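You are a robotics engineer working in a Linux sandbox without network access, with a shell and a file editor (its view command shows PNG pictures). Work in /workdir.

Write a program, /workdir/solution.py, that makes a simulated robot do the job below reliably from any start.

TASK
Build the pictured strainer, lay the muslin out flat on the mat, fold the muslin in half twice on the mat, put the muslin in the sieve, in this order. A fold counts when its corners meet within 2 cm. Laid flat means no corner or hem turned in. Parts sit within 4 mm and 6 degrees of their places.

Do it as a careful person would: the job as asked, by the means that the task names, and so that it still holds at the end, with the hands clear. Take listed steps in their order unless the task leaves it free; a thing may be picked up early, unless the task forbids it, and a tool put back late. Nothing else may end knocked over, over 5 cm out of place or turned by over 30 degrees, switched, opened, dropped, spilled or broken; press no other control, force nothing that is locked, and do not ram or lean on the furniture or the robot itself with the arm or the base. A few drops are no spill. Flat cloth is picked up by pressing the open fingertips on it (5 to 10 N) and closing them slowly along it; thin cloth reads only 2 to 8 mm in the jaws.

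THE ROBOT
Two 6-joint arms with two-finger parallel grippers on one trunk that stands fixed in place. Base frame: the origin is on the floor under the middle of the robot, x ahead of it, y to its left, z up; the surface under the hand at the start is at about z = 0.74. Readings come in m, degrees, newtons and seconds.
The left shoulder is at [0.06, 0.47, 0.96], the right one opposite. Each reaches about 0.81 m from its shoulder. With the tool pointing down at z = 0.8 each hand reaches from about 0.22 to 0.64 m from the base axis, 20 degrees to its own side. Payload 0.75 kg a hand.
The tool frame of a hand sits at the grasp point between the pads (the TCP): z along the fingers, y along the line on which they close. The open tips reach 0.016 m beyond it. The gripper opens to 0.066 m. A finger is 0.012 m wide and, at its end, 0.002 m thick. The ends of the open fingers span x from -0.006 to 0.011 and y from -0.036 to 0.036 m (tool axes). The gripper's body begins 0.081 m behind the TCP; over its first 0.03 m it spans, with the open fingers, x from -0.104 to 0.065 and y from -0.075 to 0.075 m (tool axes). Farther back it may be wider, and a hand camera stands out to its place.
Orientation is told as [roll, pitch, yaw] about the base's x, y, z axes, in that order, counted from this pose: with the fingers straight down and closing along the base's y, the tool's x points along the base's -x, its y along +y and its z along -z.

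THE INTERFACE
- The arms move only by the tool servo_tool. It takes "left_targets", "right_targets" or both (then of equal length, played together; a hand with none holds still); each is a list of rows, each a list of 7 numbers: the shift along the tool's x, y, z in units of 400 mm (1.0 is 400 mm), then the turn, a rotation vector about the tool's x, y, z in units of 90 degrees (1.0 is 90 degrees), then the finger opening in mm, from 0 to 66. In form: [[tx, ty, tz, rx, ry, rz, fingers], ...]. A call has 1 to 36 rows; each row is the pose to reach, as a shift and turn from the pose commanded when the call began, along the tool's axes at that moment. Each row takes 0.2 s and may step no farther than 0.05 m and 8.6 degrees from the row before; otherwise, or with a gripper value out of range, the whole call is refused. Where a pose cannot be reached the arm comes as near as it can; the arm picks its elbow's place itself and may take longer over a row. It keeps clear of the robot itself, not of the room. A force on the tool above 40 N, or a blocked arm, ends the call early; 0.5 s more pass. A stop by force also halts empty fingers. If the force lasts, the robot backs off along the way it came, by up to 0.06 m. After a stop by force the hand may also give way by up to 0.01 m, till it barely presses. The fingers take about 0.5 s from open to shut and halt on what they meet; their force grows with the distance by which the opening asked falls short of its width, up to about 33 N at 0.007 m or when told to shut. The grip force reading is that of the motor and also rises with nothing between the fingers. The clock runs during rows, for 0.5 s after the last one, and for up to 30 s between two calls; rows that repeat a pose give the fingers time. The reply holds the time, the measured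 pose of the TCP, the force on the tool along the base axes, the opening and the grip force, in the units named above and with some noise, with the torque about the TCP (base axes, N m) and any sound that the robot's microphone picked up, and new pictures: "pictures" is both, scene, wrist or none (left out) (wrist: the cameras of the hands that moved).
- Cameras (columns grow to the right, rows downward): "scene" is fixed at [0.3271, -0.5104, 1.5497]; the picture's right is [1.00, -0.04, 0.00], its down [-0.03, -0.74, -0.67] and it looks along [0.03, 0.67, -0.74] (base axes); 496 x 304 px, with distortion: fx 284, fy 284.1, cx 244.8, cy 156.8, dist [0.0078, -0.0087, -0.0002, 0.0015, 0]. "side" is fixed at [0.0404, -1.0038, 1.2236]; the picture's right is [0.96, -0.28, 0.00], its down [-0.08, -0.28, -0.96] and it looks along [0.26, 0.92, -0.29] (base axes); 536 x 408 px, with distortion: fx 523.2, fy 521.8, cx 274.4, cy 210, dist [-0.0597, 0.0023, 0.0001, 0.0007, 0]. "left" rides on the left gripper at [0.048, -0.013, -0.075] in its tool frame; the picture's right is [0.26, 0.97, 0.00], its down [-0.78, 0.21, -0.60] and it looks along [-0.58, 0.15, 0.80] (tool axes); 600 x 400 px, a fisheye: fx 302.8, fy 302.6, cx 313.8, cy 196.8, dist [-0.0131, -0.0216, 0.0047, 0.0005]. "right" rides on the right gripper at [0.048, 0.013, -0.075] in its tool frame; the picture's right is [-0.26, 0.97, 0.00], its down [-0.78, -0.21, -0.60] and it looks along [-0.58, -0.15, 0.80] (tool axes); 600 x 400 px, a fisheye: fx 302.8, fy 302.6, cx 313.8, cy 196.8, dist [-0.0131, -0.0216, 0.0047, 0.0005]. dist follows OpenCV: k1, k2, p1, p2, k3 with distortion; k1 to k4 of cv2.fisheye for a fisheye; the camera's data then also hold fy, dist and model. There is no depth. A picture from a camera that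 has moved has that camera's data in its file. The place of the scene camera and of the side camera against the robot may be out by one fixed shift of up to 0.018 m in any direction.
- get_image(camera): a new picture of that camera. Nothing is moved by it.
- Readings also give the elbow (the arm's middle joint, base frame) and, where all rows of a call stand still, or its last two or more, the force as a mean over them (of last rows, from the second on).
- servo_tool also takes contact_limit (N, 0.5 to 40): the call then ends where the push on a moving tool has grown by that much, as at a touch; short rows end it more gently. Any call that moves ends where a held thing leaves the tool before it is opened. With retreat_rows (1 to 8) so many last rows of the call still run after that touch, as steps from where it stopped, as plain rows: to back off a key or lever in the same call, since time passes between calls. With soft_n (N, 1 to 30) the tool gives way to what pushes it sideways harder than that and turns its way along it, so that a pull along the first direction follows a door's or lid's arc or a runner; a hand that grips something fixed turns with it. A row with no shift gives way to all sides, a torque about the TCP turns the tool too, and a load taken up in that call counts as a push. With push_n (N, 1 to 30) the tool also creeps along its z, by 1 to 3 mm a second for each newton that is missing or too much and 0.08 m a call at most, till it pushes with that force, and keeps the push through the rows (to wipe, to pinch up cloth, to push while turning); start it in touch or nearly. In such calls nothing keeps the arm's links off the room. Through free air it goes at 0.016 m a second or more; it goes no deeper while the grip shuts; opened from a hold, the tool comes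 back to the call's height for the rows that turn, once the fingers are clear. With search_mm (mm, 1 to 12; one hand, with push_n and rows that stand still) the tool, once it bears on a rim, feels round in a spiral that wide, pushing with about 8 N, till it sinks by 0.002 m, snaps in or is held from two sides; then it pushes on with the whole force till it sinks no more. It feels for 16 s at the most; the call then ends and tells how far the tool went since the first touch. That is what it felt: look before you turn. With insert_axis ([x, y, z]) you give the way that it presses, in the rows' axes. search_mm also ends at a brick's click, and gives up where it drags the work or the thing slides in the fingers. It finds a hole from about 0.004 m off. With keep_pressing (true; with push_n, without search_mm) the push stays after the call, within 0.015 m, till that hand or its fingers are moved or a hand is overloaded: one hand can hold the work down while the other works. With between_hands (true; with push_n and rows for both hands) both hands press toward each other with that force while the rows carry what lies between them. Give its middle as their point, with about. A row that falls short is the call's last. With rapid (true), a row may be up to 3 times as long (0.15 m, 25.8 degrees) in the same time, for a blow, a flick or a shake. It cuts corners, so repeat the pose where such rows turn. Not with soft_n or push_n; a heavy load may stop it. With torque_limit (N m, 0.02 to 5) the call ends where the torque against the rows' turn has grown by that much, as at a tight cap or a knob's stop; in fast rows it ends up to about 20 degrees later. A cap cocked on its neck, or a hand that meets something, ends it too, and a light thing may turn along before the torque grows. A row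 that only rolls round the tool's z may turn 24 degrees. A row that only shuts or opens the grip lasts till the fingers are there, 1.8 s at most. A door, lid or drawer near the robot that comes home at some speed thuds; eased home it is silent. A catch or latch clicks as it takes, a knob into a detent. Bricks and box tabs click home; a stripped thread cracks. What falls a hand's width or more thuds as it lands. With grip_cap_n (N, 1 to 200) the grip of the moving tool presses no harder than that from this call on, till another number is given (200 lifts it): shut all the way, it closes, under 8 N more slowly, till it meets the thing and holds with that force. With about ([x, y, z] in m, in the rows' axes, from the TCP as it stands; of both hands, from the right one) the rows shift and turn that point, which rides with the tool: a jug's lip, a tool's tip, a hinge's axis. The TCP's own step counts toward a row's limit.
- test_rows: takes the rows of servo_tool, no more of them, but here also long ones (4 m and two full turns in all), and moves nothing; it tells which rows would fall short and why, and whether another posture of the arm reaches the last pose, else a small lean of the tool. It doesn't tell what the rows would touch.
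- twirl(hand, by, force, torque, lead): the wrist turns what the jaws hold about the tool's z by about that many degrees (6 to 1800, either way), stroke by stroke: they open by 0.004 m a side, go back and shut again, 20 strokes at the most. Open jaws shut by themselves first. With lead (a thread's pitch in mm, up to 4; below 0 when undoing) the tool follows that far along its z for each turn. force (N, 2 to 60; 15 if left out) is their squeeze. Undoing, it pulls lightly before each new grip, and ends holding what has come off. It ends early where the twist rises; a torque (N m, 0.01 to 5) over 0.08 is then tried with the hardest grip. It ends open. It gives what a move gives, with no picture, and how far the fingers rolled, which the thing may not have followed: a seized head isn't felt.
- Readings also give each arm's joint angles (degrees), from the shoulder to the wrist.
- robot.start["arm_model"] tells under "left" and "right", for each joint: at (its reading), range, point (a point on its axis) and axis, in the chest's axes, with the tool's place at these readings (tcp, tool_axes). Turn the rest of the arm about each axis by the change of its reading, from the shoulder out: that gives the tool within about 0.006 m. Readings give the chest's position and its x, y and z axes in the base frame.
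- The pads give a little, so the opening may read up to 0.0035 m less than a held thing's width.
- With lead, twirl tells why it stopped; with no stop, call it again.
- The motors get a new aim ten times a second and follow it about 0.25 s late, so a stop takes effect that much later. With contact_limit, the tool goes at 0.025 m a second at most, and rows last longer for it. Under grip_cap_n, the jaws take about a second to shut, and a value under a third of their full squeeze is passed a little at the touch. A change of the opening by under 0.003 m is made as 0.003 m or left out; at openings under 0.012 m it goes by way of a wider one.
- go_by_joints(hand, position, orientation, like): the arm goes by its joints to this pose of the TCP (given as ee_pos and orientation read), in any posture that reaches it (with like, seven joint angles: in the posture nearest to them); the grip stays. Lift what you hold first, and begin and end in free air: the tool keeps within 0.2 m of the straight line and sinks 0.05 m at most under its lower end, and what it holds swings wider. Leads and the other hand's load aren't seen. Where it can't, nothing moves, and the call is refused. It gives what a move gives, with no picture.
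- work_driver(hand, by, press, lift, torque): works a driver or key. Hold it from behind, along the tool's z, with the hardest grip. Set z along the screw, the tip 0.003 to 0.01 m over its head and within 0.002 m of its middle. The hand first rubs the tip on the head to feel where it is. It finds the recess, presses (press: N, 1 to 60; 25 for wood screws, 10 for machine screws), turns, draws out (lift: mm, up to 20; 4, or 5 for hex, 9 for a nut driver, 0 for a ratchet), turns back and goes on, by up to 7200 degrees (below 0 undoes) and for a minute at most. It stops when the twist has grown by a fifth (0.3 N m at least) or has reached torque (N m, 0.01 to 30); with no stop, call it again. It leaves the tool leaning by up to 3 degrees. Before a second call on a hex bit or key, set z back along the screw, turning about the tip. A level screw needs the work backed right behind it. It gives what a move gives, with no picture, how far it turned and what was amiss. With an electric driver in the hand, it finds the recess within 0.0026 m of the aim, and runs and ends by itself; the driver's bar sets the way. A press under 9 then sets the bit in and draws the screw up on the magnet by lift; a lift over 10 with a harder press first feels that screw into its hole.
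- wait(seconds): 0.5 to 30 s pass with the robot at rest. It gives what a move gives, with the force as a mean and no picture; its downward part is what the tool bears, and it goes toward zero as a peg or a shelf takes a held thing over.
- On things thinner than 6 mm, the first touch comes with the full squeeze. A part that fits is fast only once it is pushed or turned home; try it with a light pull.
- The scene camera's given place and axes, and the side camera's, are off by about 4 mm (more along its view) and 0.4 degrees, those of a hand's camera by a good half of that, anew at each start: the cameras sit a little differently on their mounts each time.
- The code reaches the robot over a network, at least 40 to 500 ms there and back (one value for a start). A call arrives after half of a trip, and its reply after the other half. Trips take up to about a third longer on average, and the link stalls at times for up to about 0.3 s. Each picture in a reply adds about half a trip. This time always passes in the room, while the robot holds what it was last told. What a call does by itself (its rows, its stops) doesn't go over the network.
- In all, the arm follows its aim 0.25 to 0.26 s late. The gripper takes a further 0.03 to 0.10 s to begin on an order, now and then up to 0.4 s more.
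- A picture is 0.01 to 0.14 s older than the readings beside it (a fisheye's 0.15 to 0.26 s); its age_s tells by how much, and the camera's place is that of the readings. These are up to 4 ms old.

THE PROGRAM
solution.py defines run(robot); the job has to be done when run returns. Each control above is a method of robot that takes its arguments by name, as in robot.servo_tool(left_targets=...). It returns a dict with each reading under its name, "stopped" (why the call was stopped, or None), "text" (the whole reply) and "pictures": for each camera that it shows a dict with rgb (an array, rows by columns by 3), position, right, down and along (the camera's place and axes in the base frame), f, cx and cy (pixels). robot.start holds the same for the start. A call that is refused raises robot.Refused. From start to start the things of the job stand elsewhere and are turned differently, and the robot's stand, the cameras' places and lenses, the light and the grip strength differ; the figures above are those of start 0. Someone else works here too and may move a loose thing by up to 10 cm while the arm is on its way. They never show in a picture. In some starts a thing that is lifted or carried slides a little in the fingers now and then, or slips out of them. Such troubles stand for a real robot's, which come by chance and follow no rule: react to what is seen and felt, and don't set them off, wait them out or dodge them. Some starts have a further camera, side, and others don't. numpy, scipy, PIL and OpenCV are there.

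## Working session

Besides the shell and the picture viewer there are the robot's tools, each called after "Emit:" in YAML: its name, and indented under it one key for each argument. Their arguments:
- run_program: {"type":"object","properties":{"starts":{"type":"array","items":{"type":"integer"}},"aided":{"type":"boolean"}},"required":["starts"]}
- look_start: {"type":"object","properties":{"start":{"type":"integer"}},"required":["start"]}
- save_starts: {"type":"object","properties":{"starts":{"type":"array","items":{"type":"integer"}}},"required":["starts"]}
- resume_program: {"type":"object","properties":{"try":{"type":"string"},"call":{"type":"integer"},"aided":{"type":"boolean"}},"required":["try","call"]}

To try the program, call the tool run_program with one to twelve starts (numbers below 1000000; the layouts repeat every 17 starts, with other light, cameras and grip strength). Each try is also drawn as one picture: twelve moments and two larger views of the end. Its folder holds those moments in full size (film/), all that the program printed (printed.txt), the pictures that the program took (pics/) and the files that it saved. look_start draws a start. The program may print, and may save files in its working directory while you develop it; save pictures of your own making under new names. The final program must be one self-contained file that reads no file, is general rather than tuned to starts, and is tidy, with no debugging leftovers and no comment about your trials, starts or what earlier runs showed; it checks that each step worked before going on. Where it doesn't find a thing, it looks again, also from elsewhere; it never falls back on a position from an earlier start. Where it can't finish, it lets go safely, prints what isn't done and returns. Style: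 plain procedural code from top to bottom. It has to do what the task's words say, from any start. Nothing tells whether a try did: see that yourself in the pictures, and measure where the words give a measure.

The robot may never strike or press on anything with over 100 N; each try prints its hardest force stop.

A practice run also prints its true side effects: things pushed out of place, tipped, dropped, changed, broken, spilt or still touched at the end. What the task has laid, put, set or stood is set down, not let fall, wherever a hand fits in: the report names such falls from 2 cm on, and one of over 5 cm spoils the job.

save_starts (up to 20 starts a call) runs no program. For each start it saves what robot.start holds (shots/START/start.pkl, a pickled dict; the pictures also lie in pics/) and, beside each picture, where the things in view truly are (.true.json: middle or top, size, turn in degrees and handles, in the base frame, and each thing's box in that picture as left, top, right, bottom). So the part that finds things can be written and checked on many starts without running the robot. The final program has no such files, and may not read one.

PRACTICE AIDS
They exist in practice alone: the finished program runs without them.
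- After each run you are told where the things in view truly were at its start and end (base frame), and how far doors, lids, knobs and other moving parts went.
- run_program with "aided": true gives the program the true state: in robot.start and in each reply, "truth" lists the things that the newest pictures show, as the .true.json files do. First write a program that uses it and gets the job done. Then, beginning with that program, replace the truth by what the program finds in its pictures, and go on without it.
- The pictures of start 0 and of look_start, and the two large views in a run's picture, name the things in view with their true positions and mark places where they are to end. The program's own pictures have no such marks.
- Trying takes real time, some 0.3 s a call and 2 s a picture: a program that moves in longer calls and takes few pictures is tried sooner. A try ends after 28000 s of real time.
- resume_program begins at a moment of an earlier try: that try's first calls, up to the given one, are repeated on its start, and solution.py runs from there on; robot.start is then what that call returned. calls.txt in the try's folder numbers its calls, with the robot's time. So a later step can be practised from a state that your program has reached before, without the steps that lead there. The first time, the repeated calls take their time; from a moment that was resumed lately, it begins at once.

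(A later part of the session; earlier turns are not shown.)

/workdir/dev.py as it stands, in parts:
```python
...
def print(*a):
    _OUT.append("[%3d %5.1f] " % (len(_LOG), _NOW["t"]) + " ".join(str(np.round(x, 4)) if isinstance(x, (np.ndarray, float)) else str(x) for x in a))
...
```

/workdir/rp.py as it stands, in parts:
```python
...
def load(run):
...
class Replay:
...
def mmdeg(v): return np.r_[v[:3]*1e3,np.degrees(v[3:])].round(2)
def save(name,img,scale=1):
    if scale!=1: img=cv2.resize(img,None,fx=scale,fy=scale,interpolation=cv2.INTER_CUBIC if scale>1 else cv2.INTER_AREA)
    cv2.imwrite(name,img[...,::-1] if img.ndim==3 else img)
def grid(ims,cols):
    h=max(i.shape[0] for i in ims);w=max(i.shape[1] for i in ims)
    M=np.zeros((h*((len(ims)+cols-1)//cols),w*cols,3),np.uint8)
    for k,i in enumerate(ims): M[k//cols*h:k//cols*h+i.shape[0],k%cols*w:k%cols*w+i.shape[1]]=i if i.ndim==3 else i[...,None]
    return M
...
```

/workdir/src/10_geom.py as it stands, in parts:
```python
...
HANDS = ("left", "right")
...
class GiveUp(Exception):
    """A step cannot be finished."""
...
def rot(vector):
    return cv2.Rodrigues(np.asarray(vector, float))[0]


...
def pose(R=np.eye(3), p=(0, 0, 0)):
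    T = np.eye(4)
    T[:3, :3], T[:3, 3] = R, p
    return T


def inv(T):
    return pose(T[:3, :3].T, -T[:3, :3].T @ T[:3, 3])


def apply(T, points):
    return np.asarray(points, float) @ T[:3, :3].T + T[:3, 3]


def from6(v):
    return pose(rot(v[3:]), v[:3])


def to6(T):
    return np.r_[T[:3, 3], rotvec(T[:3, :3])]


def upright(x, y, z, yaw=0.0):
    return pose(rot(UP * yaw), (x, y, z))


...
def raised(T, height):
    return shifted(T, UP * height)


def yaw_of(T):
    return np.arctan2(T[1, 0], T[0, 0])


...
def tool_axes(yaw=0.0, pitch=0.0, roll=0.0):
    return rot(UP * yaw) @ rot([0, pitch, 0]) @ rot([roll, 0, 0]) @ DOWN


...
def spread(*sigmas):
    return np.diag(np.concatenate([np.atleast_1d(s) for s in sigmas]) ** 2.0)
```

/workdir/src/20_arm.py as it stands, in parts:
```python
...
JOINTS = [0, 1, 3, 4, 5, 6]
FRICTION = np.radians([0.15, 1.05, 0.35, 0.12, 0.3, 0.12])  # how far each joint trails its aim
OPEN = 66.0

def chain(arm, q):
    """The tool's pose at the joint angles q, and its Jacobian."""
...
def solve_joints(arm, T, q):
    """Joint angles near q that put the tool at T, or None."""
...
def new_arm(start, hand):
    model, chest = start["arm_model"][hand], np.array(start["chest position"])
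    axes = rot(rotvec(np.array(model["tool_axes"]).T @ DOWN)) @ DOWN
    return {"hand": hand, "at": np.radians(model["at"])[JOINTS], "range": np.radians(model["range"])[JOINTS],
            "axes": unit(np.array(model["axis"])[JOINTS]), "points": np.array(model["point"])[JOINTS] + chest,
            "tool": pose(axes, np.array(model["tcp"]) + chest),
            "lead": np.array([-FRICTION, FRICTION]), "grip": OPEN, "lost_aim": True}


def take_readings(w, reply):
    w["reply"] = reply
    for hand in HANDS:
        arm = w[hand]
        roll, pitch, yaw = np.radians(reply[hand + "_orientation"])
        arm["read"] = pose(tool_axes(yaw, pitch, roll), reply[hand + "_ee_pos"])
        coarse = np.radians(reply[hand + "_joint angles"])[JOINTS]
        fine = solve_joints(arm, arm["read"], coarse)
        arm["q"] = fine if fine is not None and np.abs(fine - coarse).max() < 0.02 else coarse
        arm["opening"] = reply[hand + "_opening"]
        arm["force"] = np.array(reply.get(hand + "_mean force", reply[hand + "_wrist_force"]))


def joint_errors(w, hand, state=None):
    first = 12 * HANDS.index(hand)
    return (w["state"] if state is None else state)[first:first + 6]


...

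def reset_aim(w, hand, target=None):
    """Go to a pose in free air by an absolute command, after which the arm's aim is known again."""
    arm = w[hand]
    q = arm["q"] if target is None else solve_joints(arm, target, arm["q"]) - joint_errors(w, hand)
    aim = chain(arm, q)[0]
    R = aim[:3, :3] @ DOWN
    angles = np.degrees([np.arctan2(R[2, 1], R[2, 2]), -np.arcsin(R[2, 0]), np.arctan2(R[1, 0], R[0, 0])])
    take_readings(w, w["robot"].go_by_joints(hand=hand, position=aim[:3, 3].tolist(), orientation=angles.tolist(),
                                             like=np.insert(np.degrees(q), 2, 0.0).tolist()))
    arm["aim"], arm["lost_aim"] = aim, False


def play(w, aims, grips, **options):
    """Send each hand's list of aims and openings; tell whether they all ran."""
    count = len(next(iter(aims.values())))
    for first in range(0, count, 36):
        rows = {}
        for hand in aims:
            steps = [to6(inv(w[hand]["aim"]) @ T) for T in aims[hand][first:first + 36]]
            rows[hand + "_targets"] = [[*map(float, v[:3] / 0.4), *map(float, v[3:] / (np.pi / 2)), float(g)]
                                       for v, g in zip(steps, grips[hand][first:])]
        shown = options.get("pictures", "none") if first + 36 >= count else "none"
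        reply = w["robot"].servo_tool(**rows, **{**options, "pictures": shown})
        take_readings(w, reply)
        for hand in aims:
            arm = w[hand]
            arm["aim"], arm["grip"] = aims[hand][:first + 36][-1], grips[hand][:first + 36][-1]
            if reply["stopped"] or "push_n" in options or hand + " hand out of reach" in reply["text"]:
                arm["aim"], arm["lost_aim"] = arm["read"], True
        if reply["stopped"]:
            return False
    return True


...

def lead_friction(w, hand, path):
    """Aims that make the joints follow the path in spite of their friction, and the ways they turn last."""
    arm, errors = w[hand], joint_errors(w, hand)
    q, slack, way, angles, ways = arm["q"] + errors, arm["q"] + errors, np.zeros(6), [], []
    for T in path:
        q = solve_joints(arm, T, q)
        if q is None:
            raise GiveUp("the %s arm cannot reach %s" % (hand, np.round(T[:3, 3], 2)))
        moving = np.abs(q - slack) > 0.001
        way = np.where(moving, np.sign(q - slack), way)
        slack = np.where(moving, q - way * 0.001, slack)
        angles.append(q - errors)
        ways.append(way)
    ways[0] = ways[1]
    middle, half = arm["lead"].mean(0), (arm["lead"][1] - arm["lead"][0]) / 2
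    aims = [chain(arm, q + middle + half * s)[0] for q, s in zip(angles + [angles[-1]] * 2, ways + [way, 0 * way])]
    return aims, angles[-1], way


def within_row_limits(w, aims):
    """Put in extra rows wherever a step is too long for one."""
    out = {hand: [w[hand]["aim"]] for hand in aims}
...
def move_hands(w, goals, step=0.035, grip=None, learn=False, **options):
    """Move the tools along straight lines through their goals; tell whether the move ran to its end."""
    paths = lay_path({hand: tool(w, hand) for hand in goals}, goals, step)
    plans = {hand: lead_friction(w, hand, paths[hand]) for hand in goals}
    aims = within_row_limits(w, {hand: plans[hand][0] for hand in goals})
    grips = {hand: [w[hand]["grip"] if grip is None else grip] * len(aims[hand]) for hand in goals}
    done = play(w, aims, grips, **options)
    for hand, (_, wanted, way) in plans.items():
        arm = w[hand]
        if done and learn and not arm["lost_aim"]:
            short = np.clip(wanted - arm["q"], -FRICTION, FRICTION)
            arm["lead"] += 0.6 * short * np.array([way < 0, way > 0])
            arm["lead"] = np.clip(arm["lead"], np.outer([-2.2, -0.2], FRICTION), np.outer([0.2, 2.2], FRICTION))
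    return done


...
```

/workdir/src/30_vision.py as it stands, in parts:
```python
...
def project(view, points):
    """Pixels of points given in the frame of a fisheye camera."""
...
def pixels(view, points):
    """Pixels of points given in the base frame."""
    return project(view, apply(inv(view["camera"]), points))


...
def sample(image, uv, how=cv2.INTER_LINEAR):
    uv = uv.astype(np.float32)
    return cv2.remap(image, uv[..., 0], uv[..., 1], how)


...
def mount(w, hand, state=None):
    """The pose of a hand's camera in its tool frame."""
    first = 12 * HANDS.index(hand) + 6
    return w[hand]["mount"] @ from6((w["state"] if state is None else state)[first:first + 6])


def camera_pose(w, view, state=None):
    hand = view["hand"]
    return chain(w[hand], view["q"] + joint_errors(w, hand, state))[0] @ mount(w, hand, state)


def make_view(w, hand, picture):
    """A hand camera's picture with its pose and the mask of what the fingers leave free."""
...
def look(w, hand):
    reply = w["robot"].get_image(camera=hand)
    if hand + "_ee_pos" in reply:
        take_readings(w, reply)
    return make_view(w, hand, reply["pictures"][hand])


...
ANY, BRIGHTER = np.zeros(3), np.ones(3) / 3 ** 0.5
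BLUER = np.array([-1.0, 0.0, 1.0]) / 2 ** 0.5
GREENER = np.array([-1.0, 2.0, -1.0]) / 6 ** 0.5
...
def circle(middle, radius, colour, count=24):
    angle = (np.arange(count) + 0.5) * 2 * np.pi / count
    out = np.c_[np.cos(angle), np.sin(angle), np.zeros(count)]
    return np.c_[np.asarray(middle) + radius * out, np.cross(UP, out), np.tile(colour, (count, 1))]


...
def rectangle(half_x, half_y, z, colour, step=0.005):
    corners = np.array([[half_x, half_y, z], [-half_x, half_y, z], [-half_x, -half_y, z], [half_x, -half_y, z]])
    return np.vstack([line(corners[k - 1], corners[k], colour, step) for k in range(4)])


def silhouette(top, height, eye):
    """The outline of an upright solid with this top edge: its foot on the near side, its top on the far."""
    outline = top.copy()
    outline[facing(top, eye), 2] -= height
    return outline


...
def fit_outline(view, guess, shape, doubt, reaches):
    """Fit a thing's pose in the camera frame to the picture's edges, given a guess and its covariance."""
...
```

View /workdir/v/a.png

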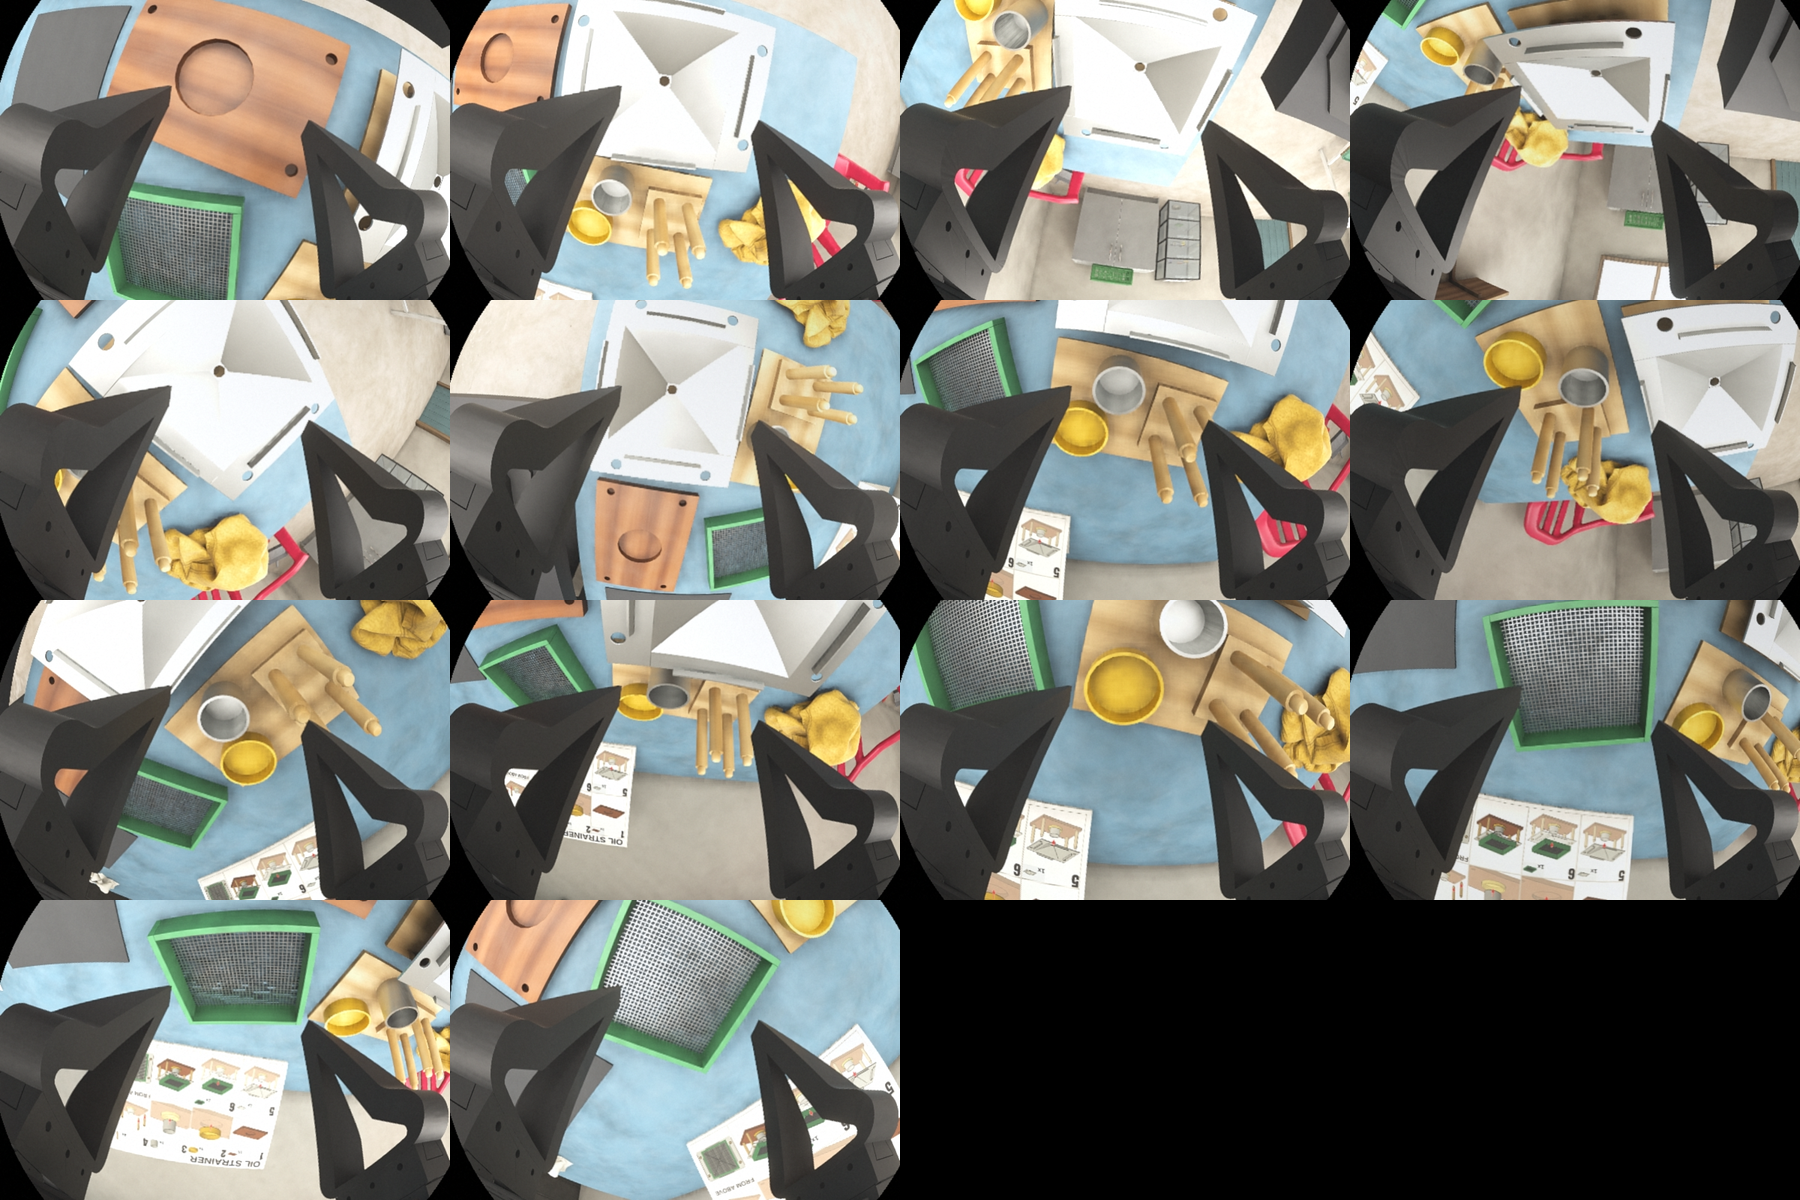

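```bash
cd /workdir; cat > fr.py <<'E'
from rp import *
def loads(arm,q,m=0):
    T,J=chain(arm,q)
    # joint origins
    Tm=np.eye(4);pts=[];axs=[]
    for axis,point,turn in zip(arm["axes"],arm["points"],q-arm["at"]):
        pts.append(apply(Tm,point));axs.append(Tm[:3,:3]@axis);R=rot(axis*turn);Tm=Tm@pose(R,point-R@point)
    p=pts
    ms=[(1,(p[1]+p[2])/2,0.8),(2,(p[2]+p[3])/2,.35),(3,(p[3]+p[4])/2,.4),(4,(p[4]+p[5])/2,.15),(5,apply(T,[0,0,-.08]),.65)]
    return np.array([sum(axs[j]@np.cross(c-p[j],[0,0,-9.81*m]) for k,c,m in ms if k>=j) for j in range(6)]),T,J
def data(run):
    s,L=pickle.load(open(glob.glob(f'runs/{run}*')[0]+'/log.pkl','rb'));w={h:new_arm(s,h) for h in HANDS};take_readings(w,s);aim={};D=[]
    for n,k,r in L:
        if 'refused' in r: continue
        q0={h:w[h]['q'] for h in HANDS};take_readings(w,r)
        if n=='go_by_joints':
            a=np.radians(k['orientation']);aim[k['hand']]=pose(tool_axes(a[2],a[1],a[0]),k['position'])
        elif n=='servo_tool':
            for h in HANDS:
                if h+'_targets' in k and aim.get(h) is not None:
                    Ts=[aim[h]@from6(np.r_[np.array(x[:3])*.4,np.array(x[3:6])*np.pi/2]) for x in k[h+'_targets']];aim[h]=Ts[-1]
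                    if r['stopped'] or 'push_n' in k or 'out of reach' in r['text']: aim[h]=None;continue
                    if len(Ts)<4: continue
                    q=w[h]['q'];qa=solve_joints(w[h],Ts[-2],q);qb=solve_joints(w[h],Ts[-1],q)
                    if qa is None or qb is None: continue
                    D.append(dict(h=h,q=q,err=np.degrees(q-qa),way=np.sign(np.round(qa-qb,4)),mv=np.degrees(q-q0[h]),tau=loads(w[h],q)[0],n=len(Ts),op=w[h]['opening'],z=w[h]['read'][2,3]))
        else:
            for h in HANDS:
                if k.get('hand')==h: aim[h]=None
    return D
if __name__=='__main__':
    D=sum([data(r) for r in sys.argv[1:]],[])
    for j in range(6):
        d=[x for x in D if x['way'][j]*x['mv'][j]>.15]
        A=np.array([[1,x['tau'][j],-x['way'][j],-x['way'][j]*abs(x['tau'][j])] for x in d]);b=np.array([x['err'][j] for x in d])
        c=np.linalg.lstsq(A,b,rcond=1e-3)[0];print(j,len(d),c.round(3),(A@c-b).std().round(2),A[:,1].min().round(1),A[:,1].max().round(1))
        if j in(1,2):
            for sg in(1,-1): print('   ',sg,[(round(float(x['tau'][j]),1),round(float(x['err'][j]),1),int(abs(x['mv'][j]))) for x in sorted(d,key=lambda x:x['tau'][j]) if x['way'][j]==sg])
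E
python3 fr.py 005
```

```text
Traceback (most recent call last):
  File "/workdir/fr.py", line 32, in <module>
    D=sum([data(r) for r in sys.argv[1:]],[])
           ~~~~^^^
  File "/workdir/fr.py", line 15, in data
    q0={h:w[h]['q'] for h in HANDS};take_readings(w,r)
                                    ~~~~~~~~~~~~~^^^^^
  File "<string>", line 154, in take_readings
KeyError: 'left_orientation'
```

```bash
cd /workdir; python3 - <<'E'
import pickle
s,L=pickle.load(open('runs/005_start6/log.pkl','rb'))
print([ (i,n) for i,(n,k,r) in enumerate(L) if 'left_orientation' not in r])
print(L[-1][0],L[-1][2]['text'][:300]); print(L[0][2]['text'][-400:]); print(L[4][2]['text'][-300:])
E
sed -i "s/if 'refused' in r: continue/if 'left_orientation' not in r: continue/" fr.py; python3 fr.py 005
```

```text
[(4, 'get_image'), (6, 'get_image'), (8, 'get_image'), (10, 'get_image'), (12, 'get_image'), (14, 'get_image'), (16, 'get_image'), (18, 'get_image'), (20, 'get_image'), (22, 'get_image'), (24, 'get_image'), (26, 'get_image'), (28, 'get_image'), (30, 'get_image'), (32, 'get_image'), (34, 'get_image'), (36, 'get_image'), (38, 'get_image')]
servo_tool t: 195.3
left_ee_pos: [0.3996, 0.0514, 0.9416]
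left_orientation: [0.6, 0.5, 0.0]
left_wrist_force: [0.5, -1.6, -0.5]
left_wrist_torque: [0.06, -0.01, -0.03]
left_opening: 0.0659
left_grasp_force: 0.0
left_joint angles: [50.9, 41.1, 0.0, 50.0, 0.1, 89.8, 50.8]
left_elbow: [0.2131, 0.2821, 1.1469]
rig
right_ee_pos: [0.2889, 0.0032, 0.9515]
right_orientation: [-0.8, 0.5, 0.0]
right_wrist_force: [0.4, -2.3, -0.4]
right_wrist_torque: [0.11, -0.08, 0.01]
right_opening: 0.0659
right_grasp_force: 0.0
right_joint angles: [64.2, 37.3, 0.0, 54.8, 0.1, 88.8, 64.1]
right_elbow: [0.1599, -0.2641, 1.162]
chest position: [0.0001, 0.0001, 0.9601]
chest axes: [[1.0, 0.0, 0.0], [0.0, 1.0, 0.0], [0.0, 0.0, 1.0]]
taken
0 38 [0.013 0.    0.097 0.   ] 0.12 0.0 0.0
1 45 [0.098 0.189 0.478 0.096] 0.17 1.8 9.0
    1 [(2.4, -0.2, 2), (2.4, -0.1, 1), (2.5, 0.1, 0), (2.5, 0.1, 3), (3.8, -0.1, 26), (4.6, -0.1, 19), (5.5, -0.1, 11), (5.5, 0.1, 0), (5.5, 0.0, 19), (5.6, 0.3, 1), (5.6, 0.2, 0), (5.6, 0.2, 0), (5.6, -0.0, 1), (5.8, 0.1, 36), (5.9, 0.2, 24), (6.4, 0.1, 12), (6.8, 0.0, 27), (7.4, 0.0, 47), (8.3, 0.6, 30), (8.4, 0.3, 0), (8.9, 0.6, 44), (9.0, 0.6, 0), (9.0, 0.8, 1), (9.0, 0.5, 1), (9.0, 0.3, 0)]
    -1 [(1.8, 1.1, 3), (2.0, 1.0, 23), (2.1, 1.3, 8), (2.3, 1.0, 0), (2.3, 1.2, 0), (2.3, 1.5, 6), (2.4, 1.5, 0), (2.8, 1.3, 36), (3.4, 1.5, 22), (3.6, 1.7, 28), (4.1, 1.9, 25), (4.7, 1.8, 37), (5.2, 1.7, 7), (5.5, 1.9, 7), (5.5, 2.1, 3), (5.7, 2.1, 1), (5.7, 2.5, 30), (6.7, 2.7, 8), (8.3, 2.7, 15), (9.0, 3.3, 2)]
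2 53 [ 0.4   -0.047  0.128  0.105] 0.2 2.6 3.7
    1 [(2.7, -0.2, 1), (2.9, -0.2, 0), (2.9, -0.3, 0), (2.9, -0.2, 20), (2.9, -0.2, 1), (3.0, 0.1, 1), (3.0, -0.2, 58), (3.1, -0.2, 0), (3.1, -0.3, 0), (3.1, -0.3, 0), (3.2, -0.4, 0), (3.2, -0.1, 23), (3.3, 0.0, 30), (3.4, -0.2, 42), (3.4, 0.0, 29), (3.4, -0.0, 13), (3.4, -0.2, 51), (3.5, -0.1, 2), (3.5, -0.5, 8), (3.5, -0.4, 47), (3.5, -0.4, 0), (3.5, 0.0, 1), (3.5, -0.5, 0), (3.6, 0.3, 48), (3.6, -0.1, 0), (3.6, -0.2, 21), (3.6, -0.5, 2), (3.6, -0.5, 0), (3.7, -0.2, 0), (3.7, -0.4, 1), (3.7, -0.4, 1), (3.7, -0.6, 0)]
    -1 [(2.6, 0.5, 23), (2.7, 0.8, 14), (2.9, 0.7, 0), (3.0, 0.8, 48), (3.1, 0.6, 4), (3.1, 0.6, 0), (3.2, 0.8, 3), (3.2, 0.5, 11), (3.4, 0.9, 30), (3.5, 0.8, 22), (3.5, 1.0, 62), (3.5, 1.0, 9), (3.5, 0.9, 20), (3.5, 1.2, 45), (3.5, 0.7, 0), (3.6, 0.5, 0), (3.6, 0.1, 2), (3.6, 0.5, 0), (3.6, 0.7, 0), (3.7, 0.7, 0), (3.7, 0.7, 6)]
3 27 [-0.019  0.552  0.07   0.045] 0.13 -0.2 0.4
4 52 [ 0.065  0.117  0.276 -0.16 ] 0.17 -0.4 0.3
5 43 [-0.007  0.     0.108  0.   ] 0.19 -0.0 0.0
```

```bash
cd /workdir; python3 - <<'E'
import re
s=open('src/20_arm.py').read()
s=s.replace('''FRICTION = np.radians([0.15, 1.05, 0.35, 0.12, 0.3, 0.12])  # how far each joint trails its aim
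''','')
s=s.replace('''"lead": np.array([-FRICTION, FRICTION]), "grip": OPEN, "lost_aim": True}''','''"trim": np.zeros((2, 6)), "load": 0.0, "grip": OPEN, "lost_aim": True}''')
s=s.replace('''def lead_friction(w, hand, path):''','''def softness(arm, q):
    """How far each joint sags under gravity, and how far it trails its aim because of friction."""
    shoulder, elbow, wrist = -chain(arm, q)[1][2, [1, 2, 4]]
    torque = 19.1 * shoulder - 7.6 * elbow - 7.2 * wrist + arm["load"] * shoulder
    sag = np.array([0.0, 0.1 + 0.19 * torque, 0.25, 0.0, 0.05, 0.0])
    drag = np.array([0.12, 0.48 + 0.096 * abs(torque), 0.46, 0.08, 0.26, 0.11])
    return np.radians(sag), np.radians(drag)


def lead_friction(w, hand, path):''')
s=s.replace('''    ways[0] = ways[1]
    middle, half = arm["lead"].mean(0), (arm["lead"][1] - arm["lead"][0]) / 2
    aims = [chain(arm, q + middle + half * s)[0] for q, s in zip(angles + [angles[-1]] * 2, ways + [way, 0 * way])]
    return aims, angles[-1], way
''','''    ways[0] = ways[1]
    aims = []
    for q, turning in zip(angles + [angles[-1]] * 2, ways + [way, 0 * way]):
        sag, drag = softness(arm, q)
        trim = arm["trim"].mean(0) + turning * (arm["trim"][1] - arm["trim"][0]) / 2
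        aims.append(chain(arm, q - sag + turning * drag + trim)[0])
    return aims, angles[-1], way
''')
s=s.replace('''            short = np.clip(wanted - arm["q"], -FRICTION, FRICTION)
            arm["lead"] += 0.6 * short * np.array([way < 0, way > 0])
            arm["lead"] = np.clip(arm["lead"], np.outer([-2.2, -0.2], FRICTION), np.outer([0.2, 2.2], FRICTION))
''','''            limit = 0.6 * softness(arm, wanted)[1] + 0.001
            arm["trim"] = np.clip(arm["trim"] + 0.5 * (wanted - arm["q"]) * np.array([way < 0, way > 0]), -limit, limit)
''')
s=s.replace('''    aim = chain(arm, q)[0]
    R = aim''','''    q = q - softness(arm, q)[0]
    aim = chain(arm, q)[0]
    R = aim''')
s=s.replace('''arm["aim"], arm["lost_aim"] = arm["read"], True''','''arm["aim"], arm["lost_aim"] = chain(arm, arm["q"] - softness(arm, arm["q"])[0])[0], True''')
open('src/20_arm.py','w').write(s)
s=open('src/30_vision.py').read()
s=s.replace('''    reply = w["robot"].get_image(camera=hand)
    if hand + "_ee_pos" in reply:
        take_readings(w, reply)
    return make_view(w, hand, reply["pictures"][hand])
''','''    return make_view(w, hand, w["robot"].get_image(camera=hand)["pictures"][hand])
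''')
open('src/30_vision.py','w').write(s)
E
cat > src/35_filter.py <<'E'

# ---------------------------------------------------------------- calibration
# One Kalman filter holds, for each arm, its six joint errors and the error of its camera's mount,
# and for each thing that stands upright its place (x, y, z of its top) and its turn.

ARM_DOUBT = np.r_[np.radians([0.8, 0.8, 0.8, 2.0, 2.0, 2.0]), [0.003] * 3, np.radians([0.3] * 3)]
JITTER = spread([0.0004] * 3, np.radians([0.1] * 3))


def new_world(robot):
    start = robot.start
    w = {"robot": robot, "state": np.zeros(24), "doubt": spread(ARM_DOUBT, ARM_DOUBT), "slots": {}}
    for hand in HANDS:
        w[hand] = new_arm(start, hand)
    take_readings(w, start)
    for hand in HANDS:
        picture = start["pictures"][hand]
        left, _, right = np.linalg.svd(np.c_[picture["right"], picture["down"], picture["along"]])
        w[hand]["mount"] = inv(w[hand]["read"]) @ pose(left @ right, picture["position"])
        w[hand]["aim"] = w[hand]["read"]
    return w


def place_of(w, name, state=None):
    first = w["slots"][name]
    return upright(*(w["state"] if state is None else state)[first:first + 4])


def assume(w, name, T, across=0.015, height=0.0004, turn=0.1):
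    """Start afresh with a thing at about this pose."""
    if name not in w["slots"]:
        w["slots"][name] = len(w["state"])
        w["state"], w["doubt"] = np.pad(w["state"], (0, 4)), np.pad(w["doubt"], (0, 4))
    own = slice(w["slots"][name], w["slots"][name] + 4)
    w["state"][own] = [*T[:3, 3], yaw_of(T)]
    w["doubt"][own, :] = w["doubt"][:, own] = 0
    w["doubt"][own, own] = spread([across, across, height, turn])


def loosen(w, name, across, turn):
    """Allow for a thing having been nudged."""
    own = slice(w["slots"][name], w["slots"][name] + 4)
    w["doubt"][own, own] += spread([across, across, 0.0, turn])


def linearise(w, view, predict, state):
    """A predicted pose in the camera frame, how it changes with the state, and its scatter from picture to picture."""
    T = predict(state)
    J = np.zeros((6, len(state)))
    first = 12 * HANDS.index(view["hand"])
    for k in [*range(first, first + 12), *range(24, len(state))]:
        nudged = state.copy()
        nudged[k] += 1e-6
        J[:, k] = to6(inv(T) @ predict(nudged)) / 1e-6
    in_tool = mount(w, view["hand"], state) @ T @ pose()
    wrist = pose(p=(0, 0, -0.1))
    G = np.stack([to6(inv(in_tool) @ wrist @ from6(d * 1e-6) @ inv(wrist) @ in_tool) / 1e-6 for d in np.eye(6)], 1)
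    return T, J, G @ JITTER @ G.T


def reaches_for(view, T, doubt, shape):
    """Search widths in pixels, from what the doubt allows down to a fine one."""
    points = shape(inv(T)[:3, 3])[::7, :3]
    root = np.linalg.cholesky(doubt + 1e-14 * np.eye(6))
    shifts = [project(view, apply(T @ from6(column), points)) - project(view, apply(T, points)) for column in root.T]
    width = 2.5 * np.median(np.sqrt(sum((shift ** 2).sum(1) for shift in shifts)))
    return [reach for reach in (18, 12, 8, 5) if reach < 1.5 * width] + [4, 3, 2, 2]


def absorb(w, view, predict, fit, scattered=True):
    """Update the filter with a fitted pose, unless it is too far from what was expected."""
    state = w["state"].copy()
    for _ in range(3):
        T, J, scatter = linearise(w, view, predict, state)
        weight = fit["information"] @ np.linalg.inv(np.eye(6) + scattered * scatter @ fit["information"])
        weight = weight @ np.linalg.inv(np.eye(6) + J @ w["doubt"] @ J.T @ weight)
        surprise = to6(inv(T) @ fit["pose"]) + J @ (state - w["state"])
        gain = w["doubt"] @ J.T @ weight
        state = w["state"] + gain @ surprise
    fit["surprise"] = float(surprise @ weight @ surprise)
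    if fit["surprise"] > 45:
        return False
    doubt = w["doubt"] - gain @ J @ w["doubt"]
    w["state"], w["doubt"] = state, (doubt + doubt.T) / 2
    view["camera"] = camera_pose(w, view)
    return True


def observe(w, view, name, shape, share=0.6, hits=25):
    """Fit an upright thing where it is expected in the view, and learn from it; tell whether it was there."""
    def predict(state):
        return inv(camera_pose(w, view, state)) @ place_of(w, name, state)

    guess, J, scatter = linearise(w, view, predict, w["state"])
    doubt = J @ w["doubt"] @ J.T + scatter
    fit = fit_outline(view, guess, shape, doubt, reaches_for(view, guess, doubt, shape))
    good = fit["share"] >= share and fit["hits"] >= hits and absorb(w, view, predict, fit)
    w["last_fit"] = fit  # DEV
    print("observe", name, view["hand"], good, fit["hits"], round(fit["share"], 2), round(fit.get("surprise", -1), 1), w["state"][w["slots"][name]:][:4])  # DEV
    return good

E
cat > m1.py <<'E'
from rp import *
s,L=load('005');w=new_world(Replay('005'))
tr={t['name']:t for t in s['truth'] if 'centre' in t}
HOLES=np.array([[x,y,0] for x in(-.106,.106) for y in(-.06,.06)])
shapes={'strainer base':lambda e:np.vstack([silhouette(rectangle(.122,.085,0,BLUER),.016,e)]+[circle(h,.0065,BRIGHTER,10) for h in HOLES]),
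'mat':lambda e:silhouette(rectangle(.15,.15,0,BLUER,.01),.004,e),
'sieve':lambda e:silhouette(rectangle(.088,.088,0,-GREENER),.034,e)}
for n in shapes: assume(w,n,upright(*tr[n]['centre'][:2],tr[n]['foot_top_z'][1],np.radians(tr[n]['yaw'])))
V=[]
for n,k,r in L:
    if n=='get_image':
        v=make_view(w,'left',r['pictures']['left']);V.append(v)
        if len(sys.argv)>1:
            p=r['pictures']['left'];l,_,rr=np.linalg.svd(np.c_[p['right'],p['down'],p['along']])
            v['q']=solve_joints(w['left'],pose(l@rr,p['position'])@inv(w['left']['mount']),v['q'])
        for name in shapes: observe(w,v,name,shapes[name])
    else: take_readings(w,r)
print(np.degrees(w['state'][:6]),mmdeg(w['state'][6:12]));sd=np.sqrt(np.diag(w['doubt']));print(np.degrees(sd[:6]),mmdeg(sd[6:12]))
for n in shapes: print(n,tr[n]['centre'],np.radians(tr[n]['yaw']))
for v in V: v['camera']=camera_pose(w,v)
del w['robot'];pickle.dump((w,V,tr),open('m1.pkl','wb'))
E
python3 m1.py | grep -v False | cut -c1-100; python3 m1.py c | grep True | awk '{printf "%s ",$(NF-4)}'
```

```text
observe strainer base left True 146 0.97 3.6 [ 0.3256  0.3632  0.756  -1.5553]
observe mat left True 25 1.0 1.7 [ 0.41    0.063   0.744  -1.5322]
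observe sieve left True 134 1.0 2.1 [ 0.543   0.3737  0.774  -1.2942]
observe strainer base left True 125 0.98 2.5 [ 0.3287  0.3607  0.756  -1.6004]
observe mat left True 73 1.0 0.7 [ 0.4097  0.0593  0.744  -1.5484]
observe sieve left True 100 0.98 0.4 [ 0.5462  0.3701  0.774  -1.3008]
observe strainer base left True 123 0.96 3.1 [ 0.3273  0.3611  0.7561 -1.5945]
observe sieve left True 58 1.0 1.5 [ 0.5452  0.3715  0.774  -1.2981]
observe strainer base left True 111 0.79 0.6 [ 0.3271  0.361   0.7561 -1.5962]
observe sieve left True 139 1.0 0.6 [ 0.5453  0.371   0.774  -1.2998]
observe strainer base left True 135 0.99 1.5 [ 0.3277  0.3607  0.7561 -1.597 ]
observe mat left True 34 1.0 0.8 [ 0.4097  0.0595  0.744  -1.547 ]
observe sieve left True 44 0.77 2.2 [ 0.5459  0.3705  0.774  -1.3009]
observe strainer base left True 61 0.94 3.3 [ 0.3281  0.3607  0.7561 -1.5992]
observe strainer base left True 193 0.98 1.8 [ 0.3282  0.3607  0.7561 -1.5995]
observe mat left True 37 0.97 1.4 [ 0.4095  0.0593  0.7441 -1.5492]
observe sieve left True 83 1.0 0.6 [ 0.5465  0.37    0.774  -1.3023]
observe sieve left True 53 0.98 1.5 [ 0.5466  0.37    0.7741 -1.302 ]
observe sieve left True 86 1.0 1.9 [ 0.5465  0.37    0.774  -1.3019]
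observe strainer base left True 37 1.0 0.7 [ 0.3285  0.3608  0.7561 -1.599 ]
observe sieve left True 87 1.0 1.0 [ 0.5463  0.3701  0.7741 -1.3022]
observe sieve left True 28 0.97 0.7 [ 0.5464  0.3701  0.7741 -1.3024]
observe mat left True 27 1.0 0.3 [ 0.4095  0.0596  0.744  -1.549 ]
observe sieve left True 100 0.98 3.1 [ 0.5463  0.3702  0.7741 -1.302 ]
observe mat left True 35 0.97 0.4 [ 0.4095  0.0597  0.7441 -1.549 ]
observe sieve left True 134 1.0 2.5 [ 0.5462  0.3702  0.7741 -1.3019]
observe strainer base left True 59 0.89 0.9 [ 0.3284  0.3611  0.7561 -1.5995]
observe sieve left True 107 0.99 5.8 [ 0.5461  0.3704  0.7741 -1.3019]
[ 0.6019  0.2366 -0.4708 -3.0248 -2.5588 -1.7091] [-1.27 -0.82 -2.99  0.05  0.05  0.07]
[0.6308 0.073  0.0887 0.0366 0.0729 0.3008] [0.39 0.27 0.34 0.04 0.18 0.24]
strainer base [0.317, 0.357, 0.748] -1.6057029118347832
mat [0.397, 0.057, 0.742] -1.5533430342749532
sieve [0.534, 0.366, 0.757] -1.3089969389957472
[ [ [ [ [ [ [ 0.5465 [ [ [ [ [ [ [ [ [ [ [ [ [ [ [ [ [ [ [ [ 
```

```bash
cd /workdir; python3 - <<'E'
s=open('src/20_arm.py').read()
a=s.index('def joint_errors');b=s.index('def reset_aim')
s=s[:a]+'''def arm_errors(w, hand, state=None):
    """What the filter holds of an arm: its joints' errors, its camera mount's error, and its height error."""
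    own = (w["state"] if state is None else state)[13 * HANDS.index(hand):]
    return own[:6], own[6:12], own[12]


def tool(w, hand, q=None, state=None):
    """Where the tool truly is at these joint readings."""
    joints, _, height = arm_errors(w, hand, state)
    return raised(chain(w[hand], (w[hand]["q"] if q is None else q) + joints)[0], height)


def readings_for(w, hand, T, near):
    """The joint readings at which the tool truly is at T."""
    joints, _, height = arm_errors(w, hand)
    q = solve_joints(w[hand], raised(T, -height), near + joints)
    if q is None:
        raise GiveUp("the %s arm cannot reach %s" % (hand, np.round(T[:3, 3], 2)))
    return q - joints


'''+s[b:]
s=s.replace('''solve_joints(arm, target, arm["q"]) - joint_errors(w, hand)''','''readings_for(w, hand, target, arm["q"])''')
s=s.replace('''    arm, errors = w[hand], joint_errors(w, hand)
    q, slack, way, angles, ways = arm["q"] + errors, arm["q"] + errors, np.zeros(6), [], []
    for T in path:
        q = solve_joints(arm, T, q)
        if q is None:
            raise GiveUp("the %s arm cannot reach %s" % (hand, np.round(T[:3, 3], 2)))
''','''    arm = w[hand]
    q, slack, way, angles, ways = arm["q"], arm["q"], np.zeros(6), [], []
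    for T in path:
        q = readings_for(w, hand, T, q)
''').replace('angles.append(q - errors)','angles.append(q)')
open('src/20_arm.py','w').write(s)
s=open('src/30_vision.py').read()
s=s.replace('''    first = 12 * HANDS.index(hand) + 6
    return w[hand]["mount"] @ from6((w["state"] if state is None else state)[first:first + 6])
''','''    return w[hand]["mount"] @ from6(arm_errors(w, hand, state)[1])
''').replace('''    hand = view["hand"]
    return chain(w[hand], view["q"] + joint_errors(w, hand, state))[0] @ mount(w, hand, state)
''','''    return tool(w, view["hand"], view["q"], state) @ mount(w, view["hand"], state)
''')
open('src/30_vision.py','w').write(s)
s=open('src/35_filter.py').read()
s=s.replace('np.radians([0.3] * 3)]','np.radians([0.3] * 3), 0.008]').replace('np.zeros(24)','np.zeros(26)').replace('first = 12 *','first = 13 *').replace('first + 12), *range(24,','first + 13), *range(26,').replace(' @ T @ pose()',' @ T')
s=s.replace("its six joint errors and the error of its camera's mount,\n# and for","its six joint errors, the error of its camera's mount\n# and that of its height over the table, and for")
open('src/35_filter.py','w').write(s)
E
sed -i "s/^print(np.degrees(w\['state'\]\[:6\])/print(w['state'][12],np.sqrt(w['doubt'][12,12]),np.degrees(w['state'][:6])/" m1.py
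python3 m1.py c| tail -7 | cut -c1-120; python3 m1.py | tail -7 | cut -c1-120
cat > m2.py <<'E'
from rp import *
w,V,tr=pickle.load(open('m1.pkl','rb'))
def ortho(v,To,half,res):
    X,Y=np.meshgrid(np.arange(-half[0],half[0],res),np.arange(half[1],-half[1],-res));uv=pixels(v,apply(To,np.stack([X,Y,0*X],-1)))
    return sample(v['rgb'],uv,cv2.INTER_CUBIC)
sh=place_of(w,'strainer base')[:3,3]-[.317,.357,.756]
t=tr['tin hopper'];To=upright(*(np.array(t['centre'])+sh)[:2],.806,np.radians(t['yaw']))
save('v/a.png',grid([ortho(V[k],To,(.135,.11),.0003) for k in (5,6,8,9)],2))
E
python3 m2.py
```

```text
observe mat left False 19 0.95 -1 [ 0.4109  0.0593  0.7441 -1.548 ]
observe sieve left True 107 0.99 6.8 [ 0.5472  0.37    0.774  -1.3003]
-0.001344310138860726 0.000760702619850481 [ 0.5607  0.2207 -0.6525 -3.0697 -2.3978 -1.6715] [-1.79 -0.29 -3.19  0.12  0
[0.6284 0.0804 0.1014 0.0367 0.1015 0.3009] [0.39 0.31 0.38 0.04 0.18 0.24]
strainer base [0.317, 0.357, 0.748] -1.6057029118347832
mat [0.397, 0.057, 0.742] -1.5533430342749532
sieve [0.534, 0.366, 0.757] -1.3089969389957472
observe mat left False 20 0.95 -1 [ 0.4097  0.0598  0.744  -1.5494]
observe sieve left True 107 0.99 6.0 [ 0.5462  0.3703  0.7741 -1.3019]
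-0.0011482241612236798 0.0007584418111414339 [ 0.6145  0.1788 -0.5402 -3.0241 -2.4513 -1.7154] [-1.24 -0.64 -3.22  0.05 
[0.6306 0.0802 0.1012 0.0366 0.1013 0.3009] [0.39 0.31 0.38 0.04 0.18 0.24]
strainer base [0.317, 0.357, 0.748] -1.6057029118347832
mat [0.397, 0.057, 0.742] -1.5533430342749532
sieve [0.534, 0.366, 0.757] -1.3089969389957472
```

View /workdir/v/a.png

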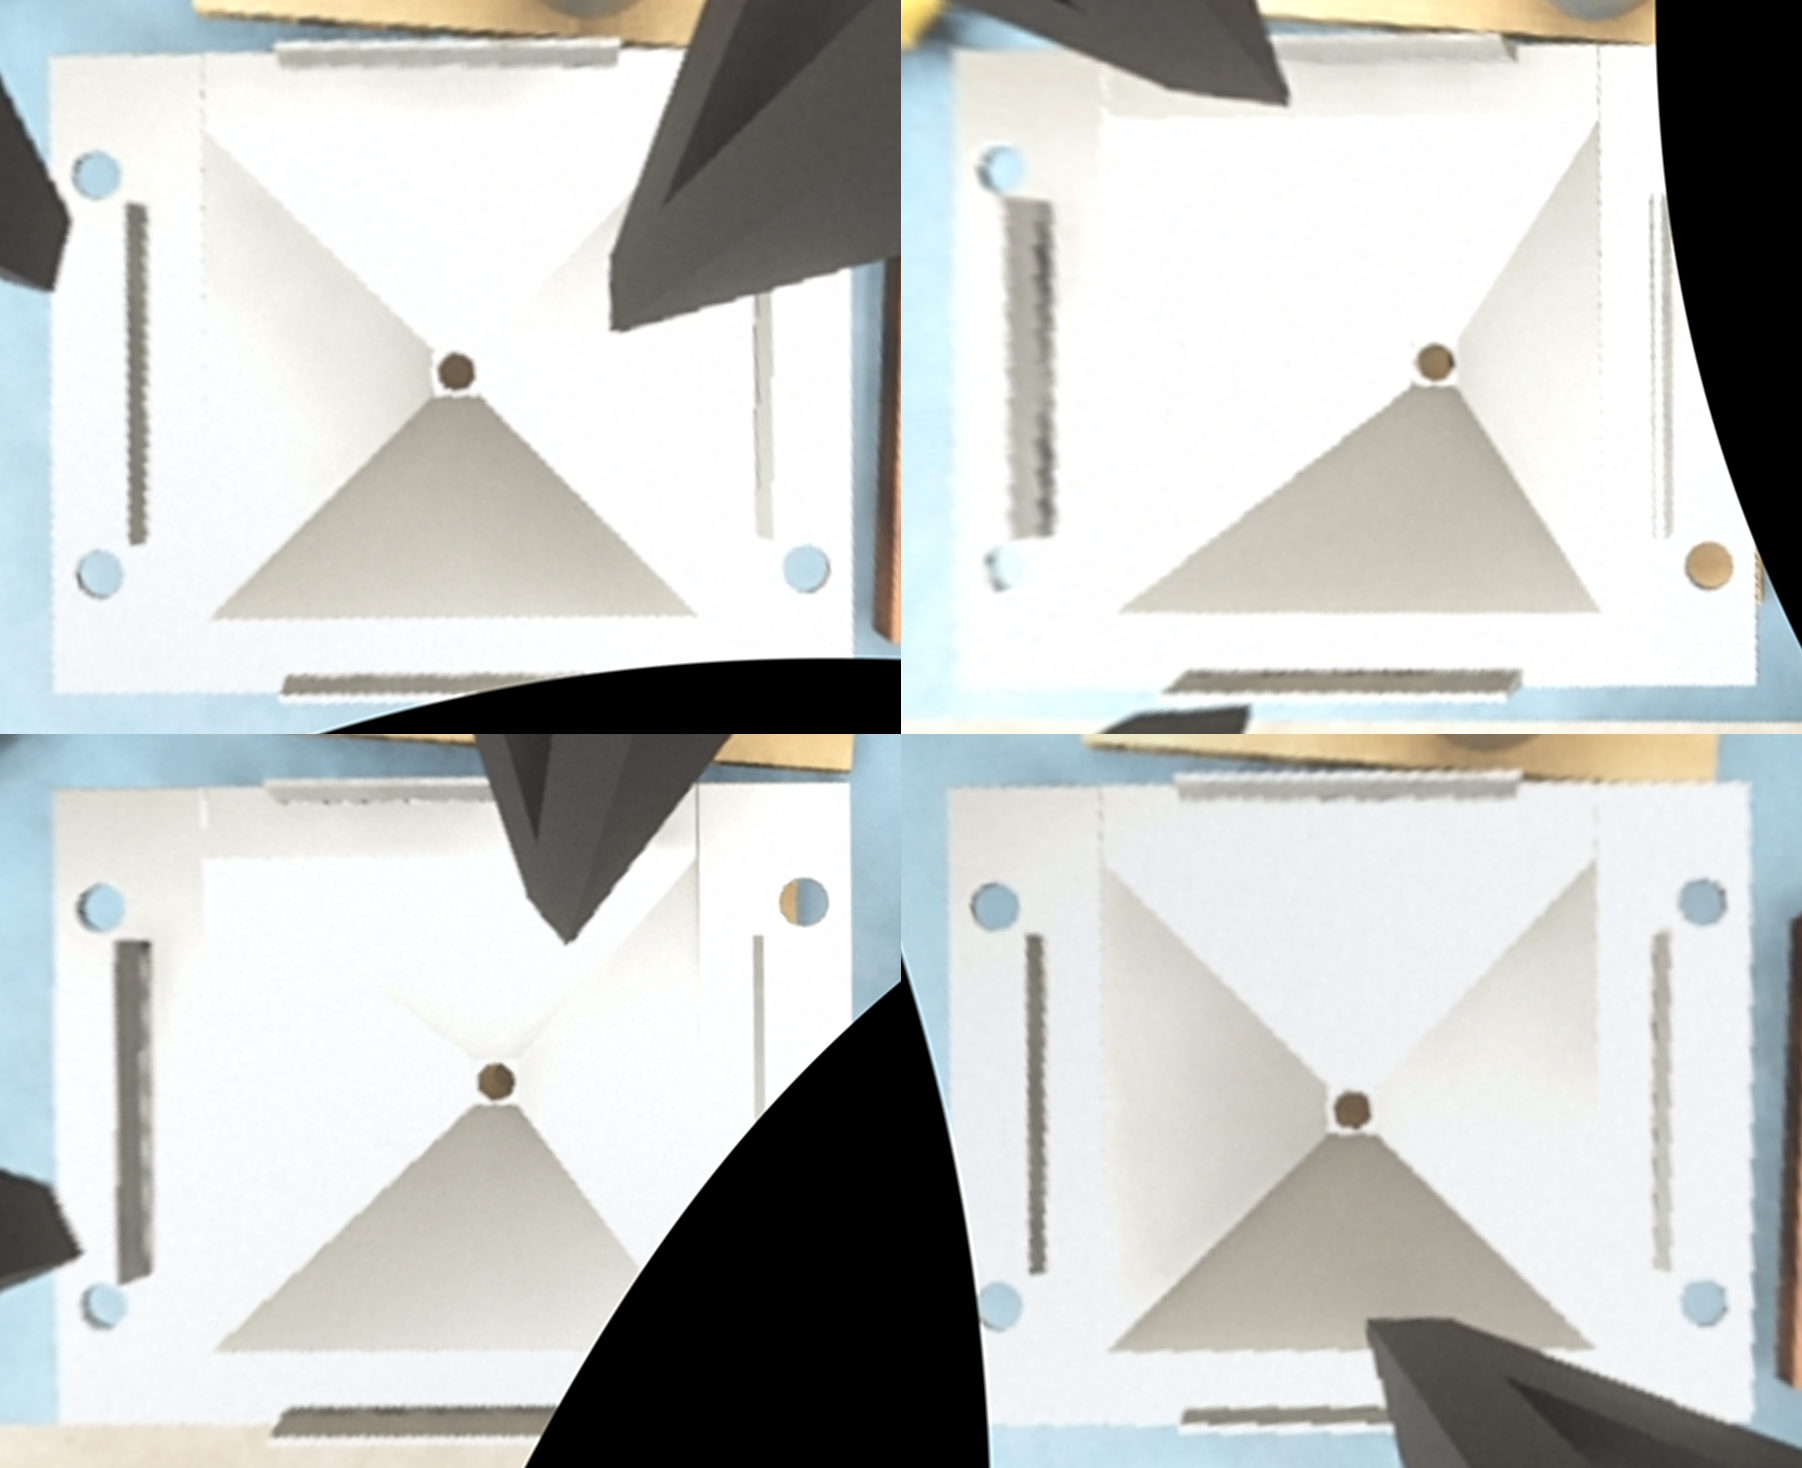

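```bash
cd /workdir; cat > m3.py <<'E'
from rp import *
w,V,tr=pickle.load(open('m1.pkl','rb'))
def crop(v,P,half=45,sc=5):
    u=pixels(v,np.array(P)).astype(int);im=np.pad(v['rgb'],((half,half),(half,half),(0,0)))[u[1]:u[1]+2*half,u[0]:u[0]+2*half]
    return cv2.resize(im,None,fx=sc,fy=sc,interpolation=cv2.INTER_CUBIC)
sh=np.array([.0115,.004,0])
ims=[crop(V[k],[.545,.677,.85]+sh) for k in (5,9,11,13)]+[crop(V[k],[.492,.589,.79]+sh) for k in (10,14)]+[crop(V[14],[.571,.547,.77]+sh,60,3.75),crop(V[14],[.535,.66,.86]+sh)]+[crop(V[k],[.545,.677,.77]+sh) for k in (10,14)]+[crop(V[7],[.335,.545,.806]+sh),crop(V[15],[.46,.4,.77]+sh)]
save('v/a.png',grid(ims,4))
E
python3 m3.py
```

```text
(no output)
```

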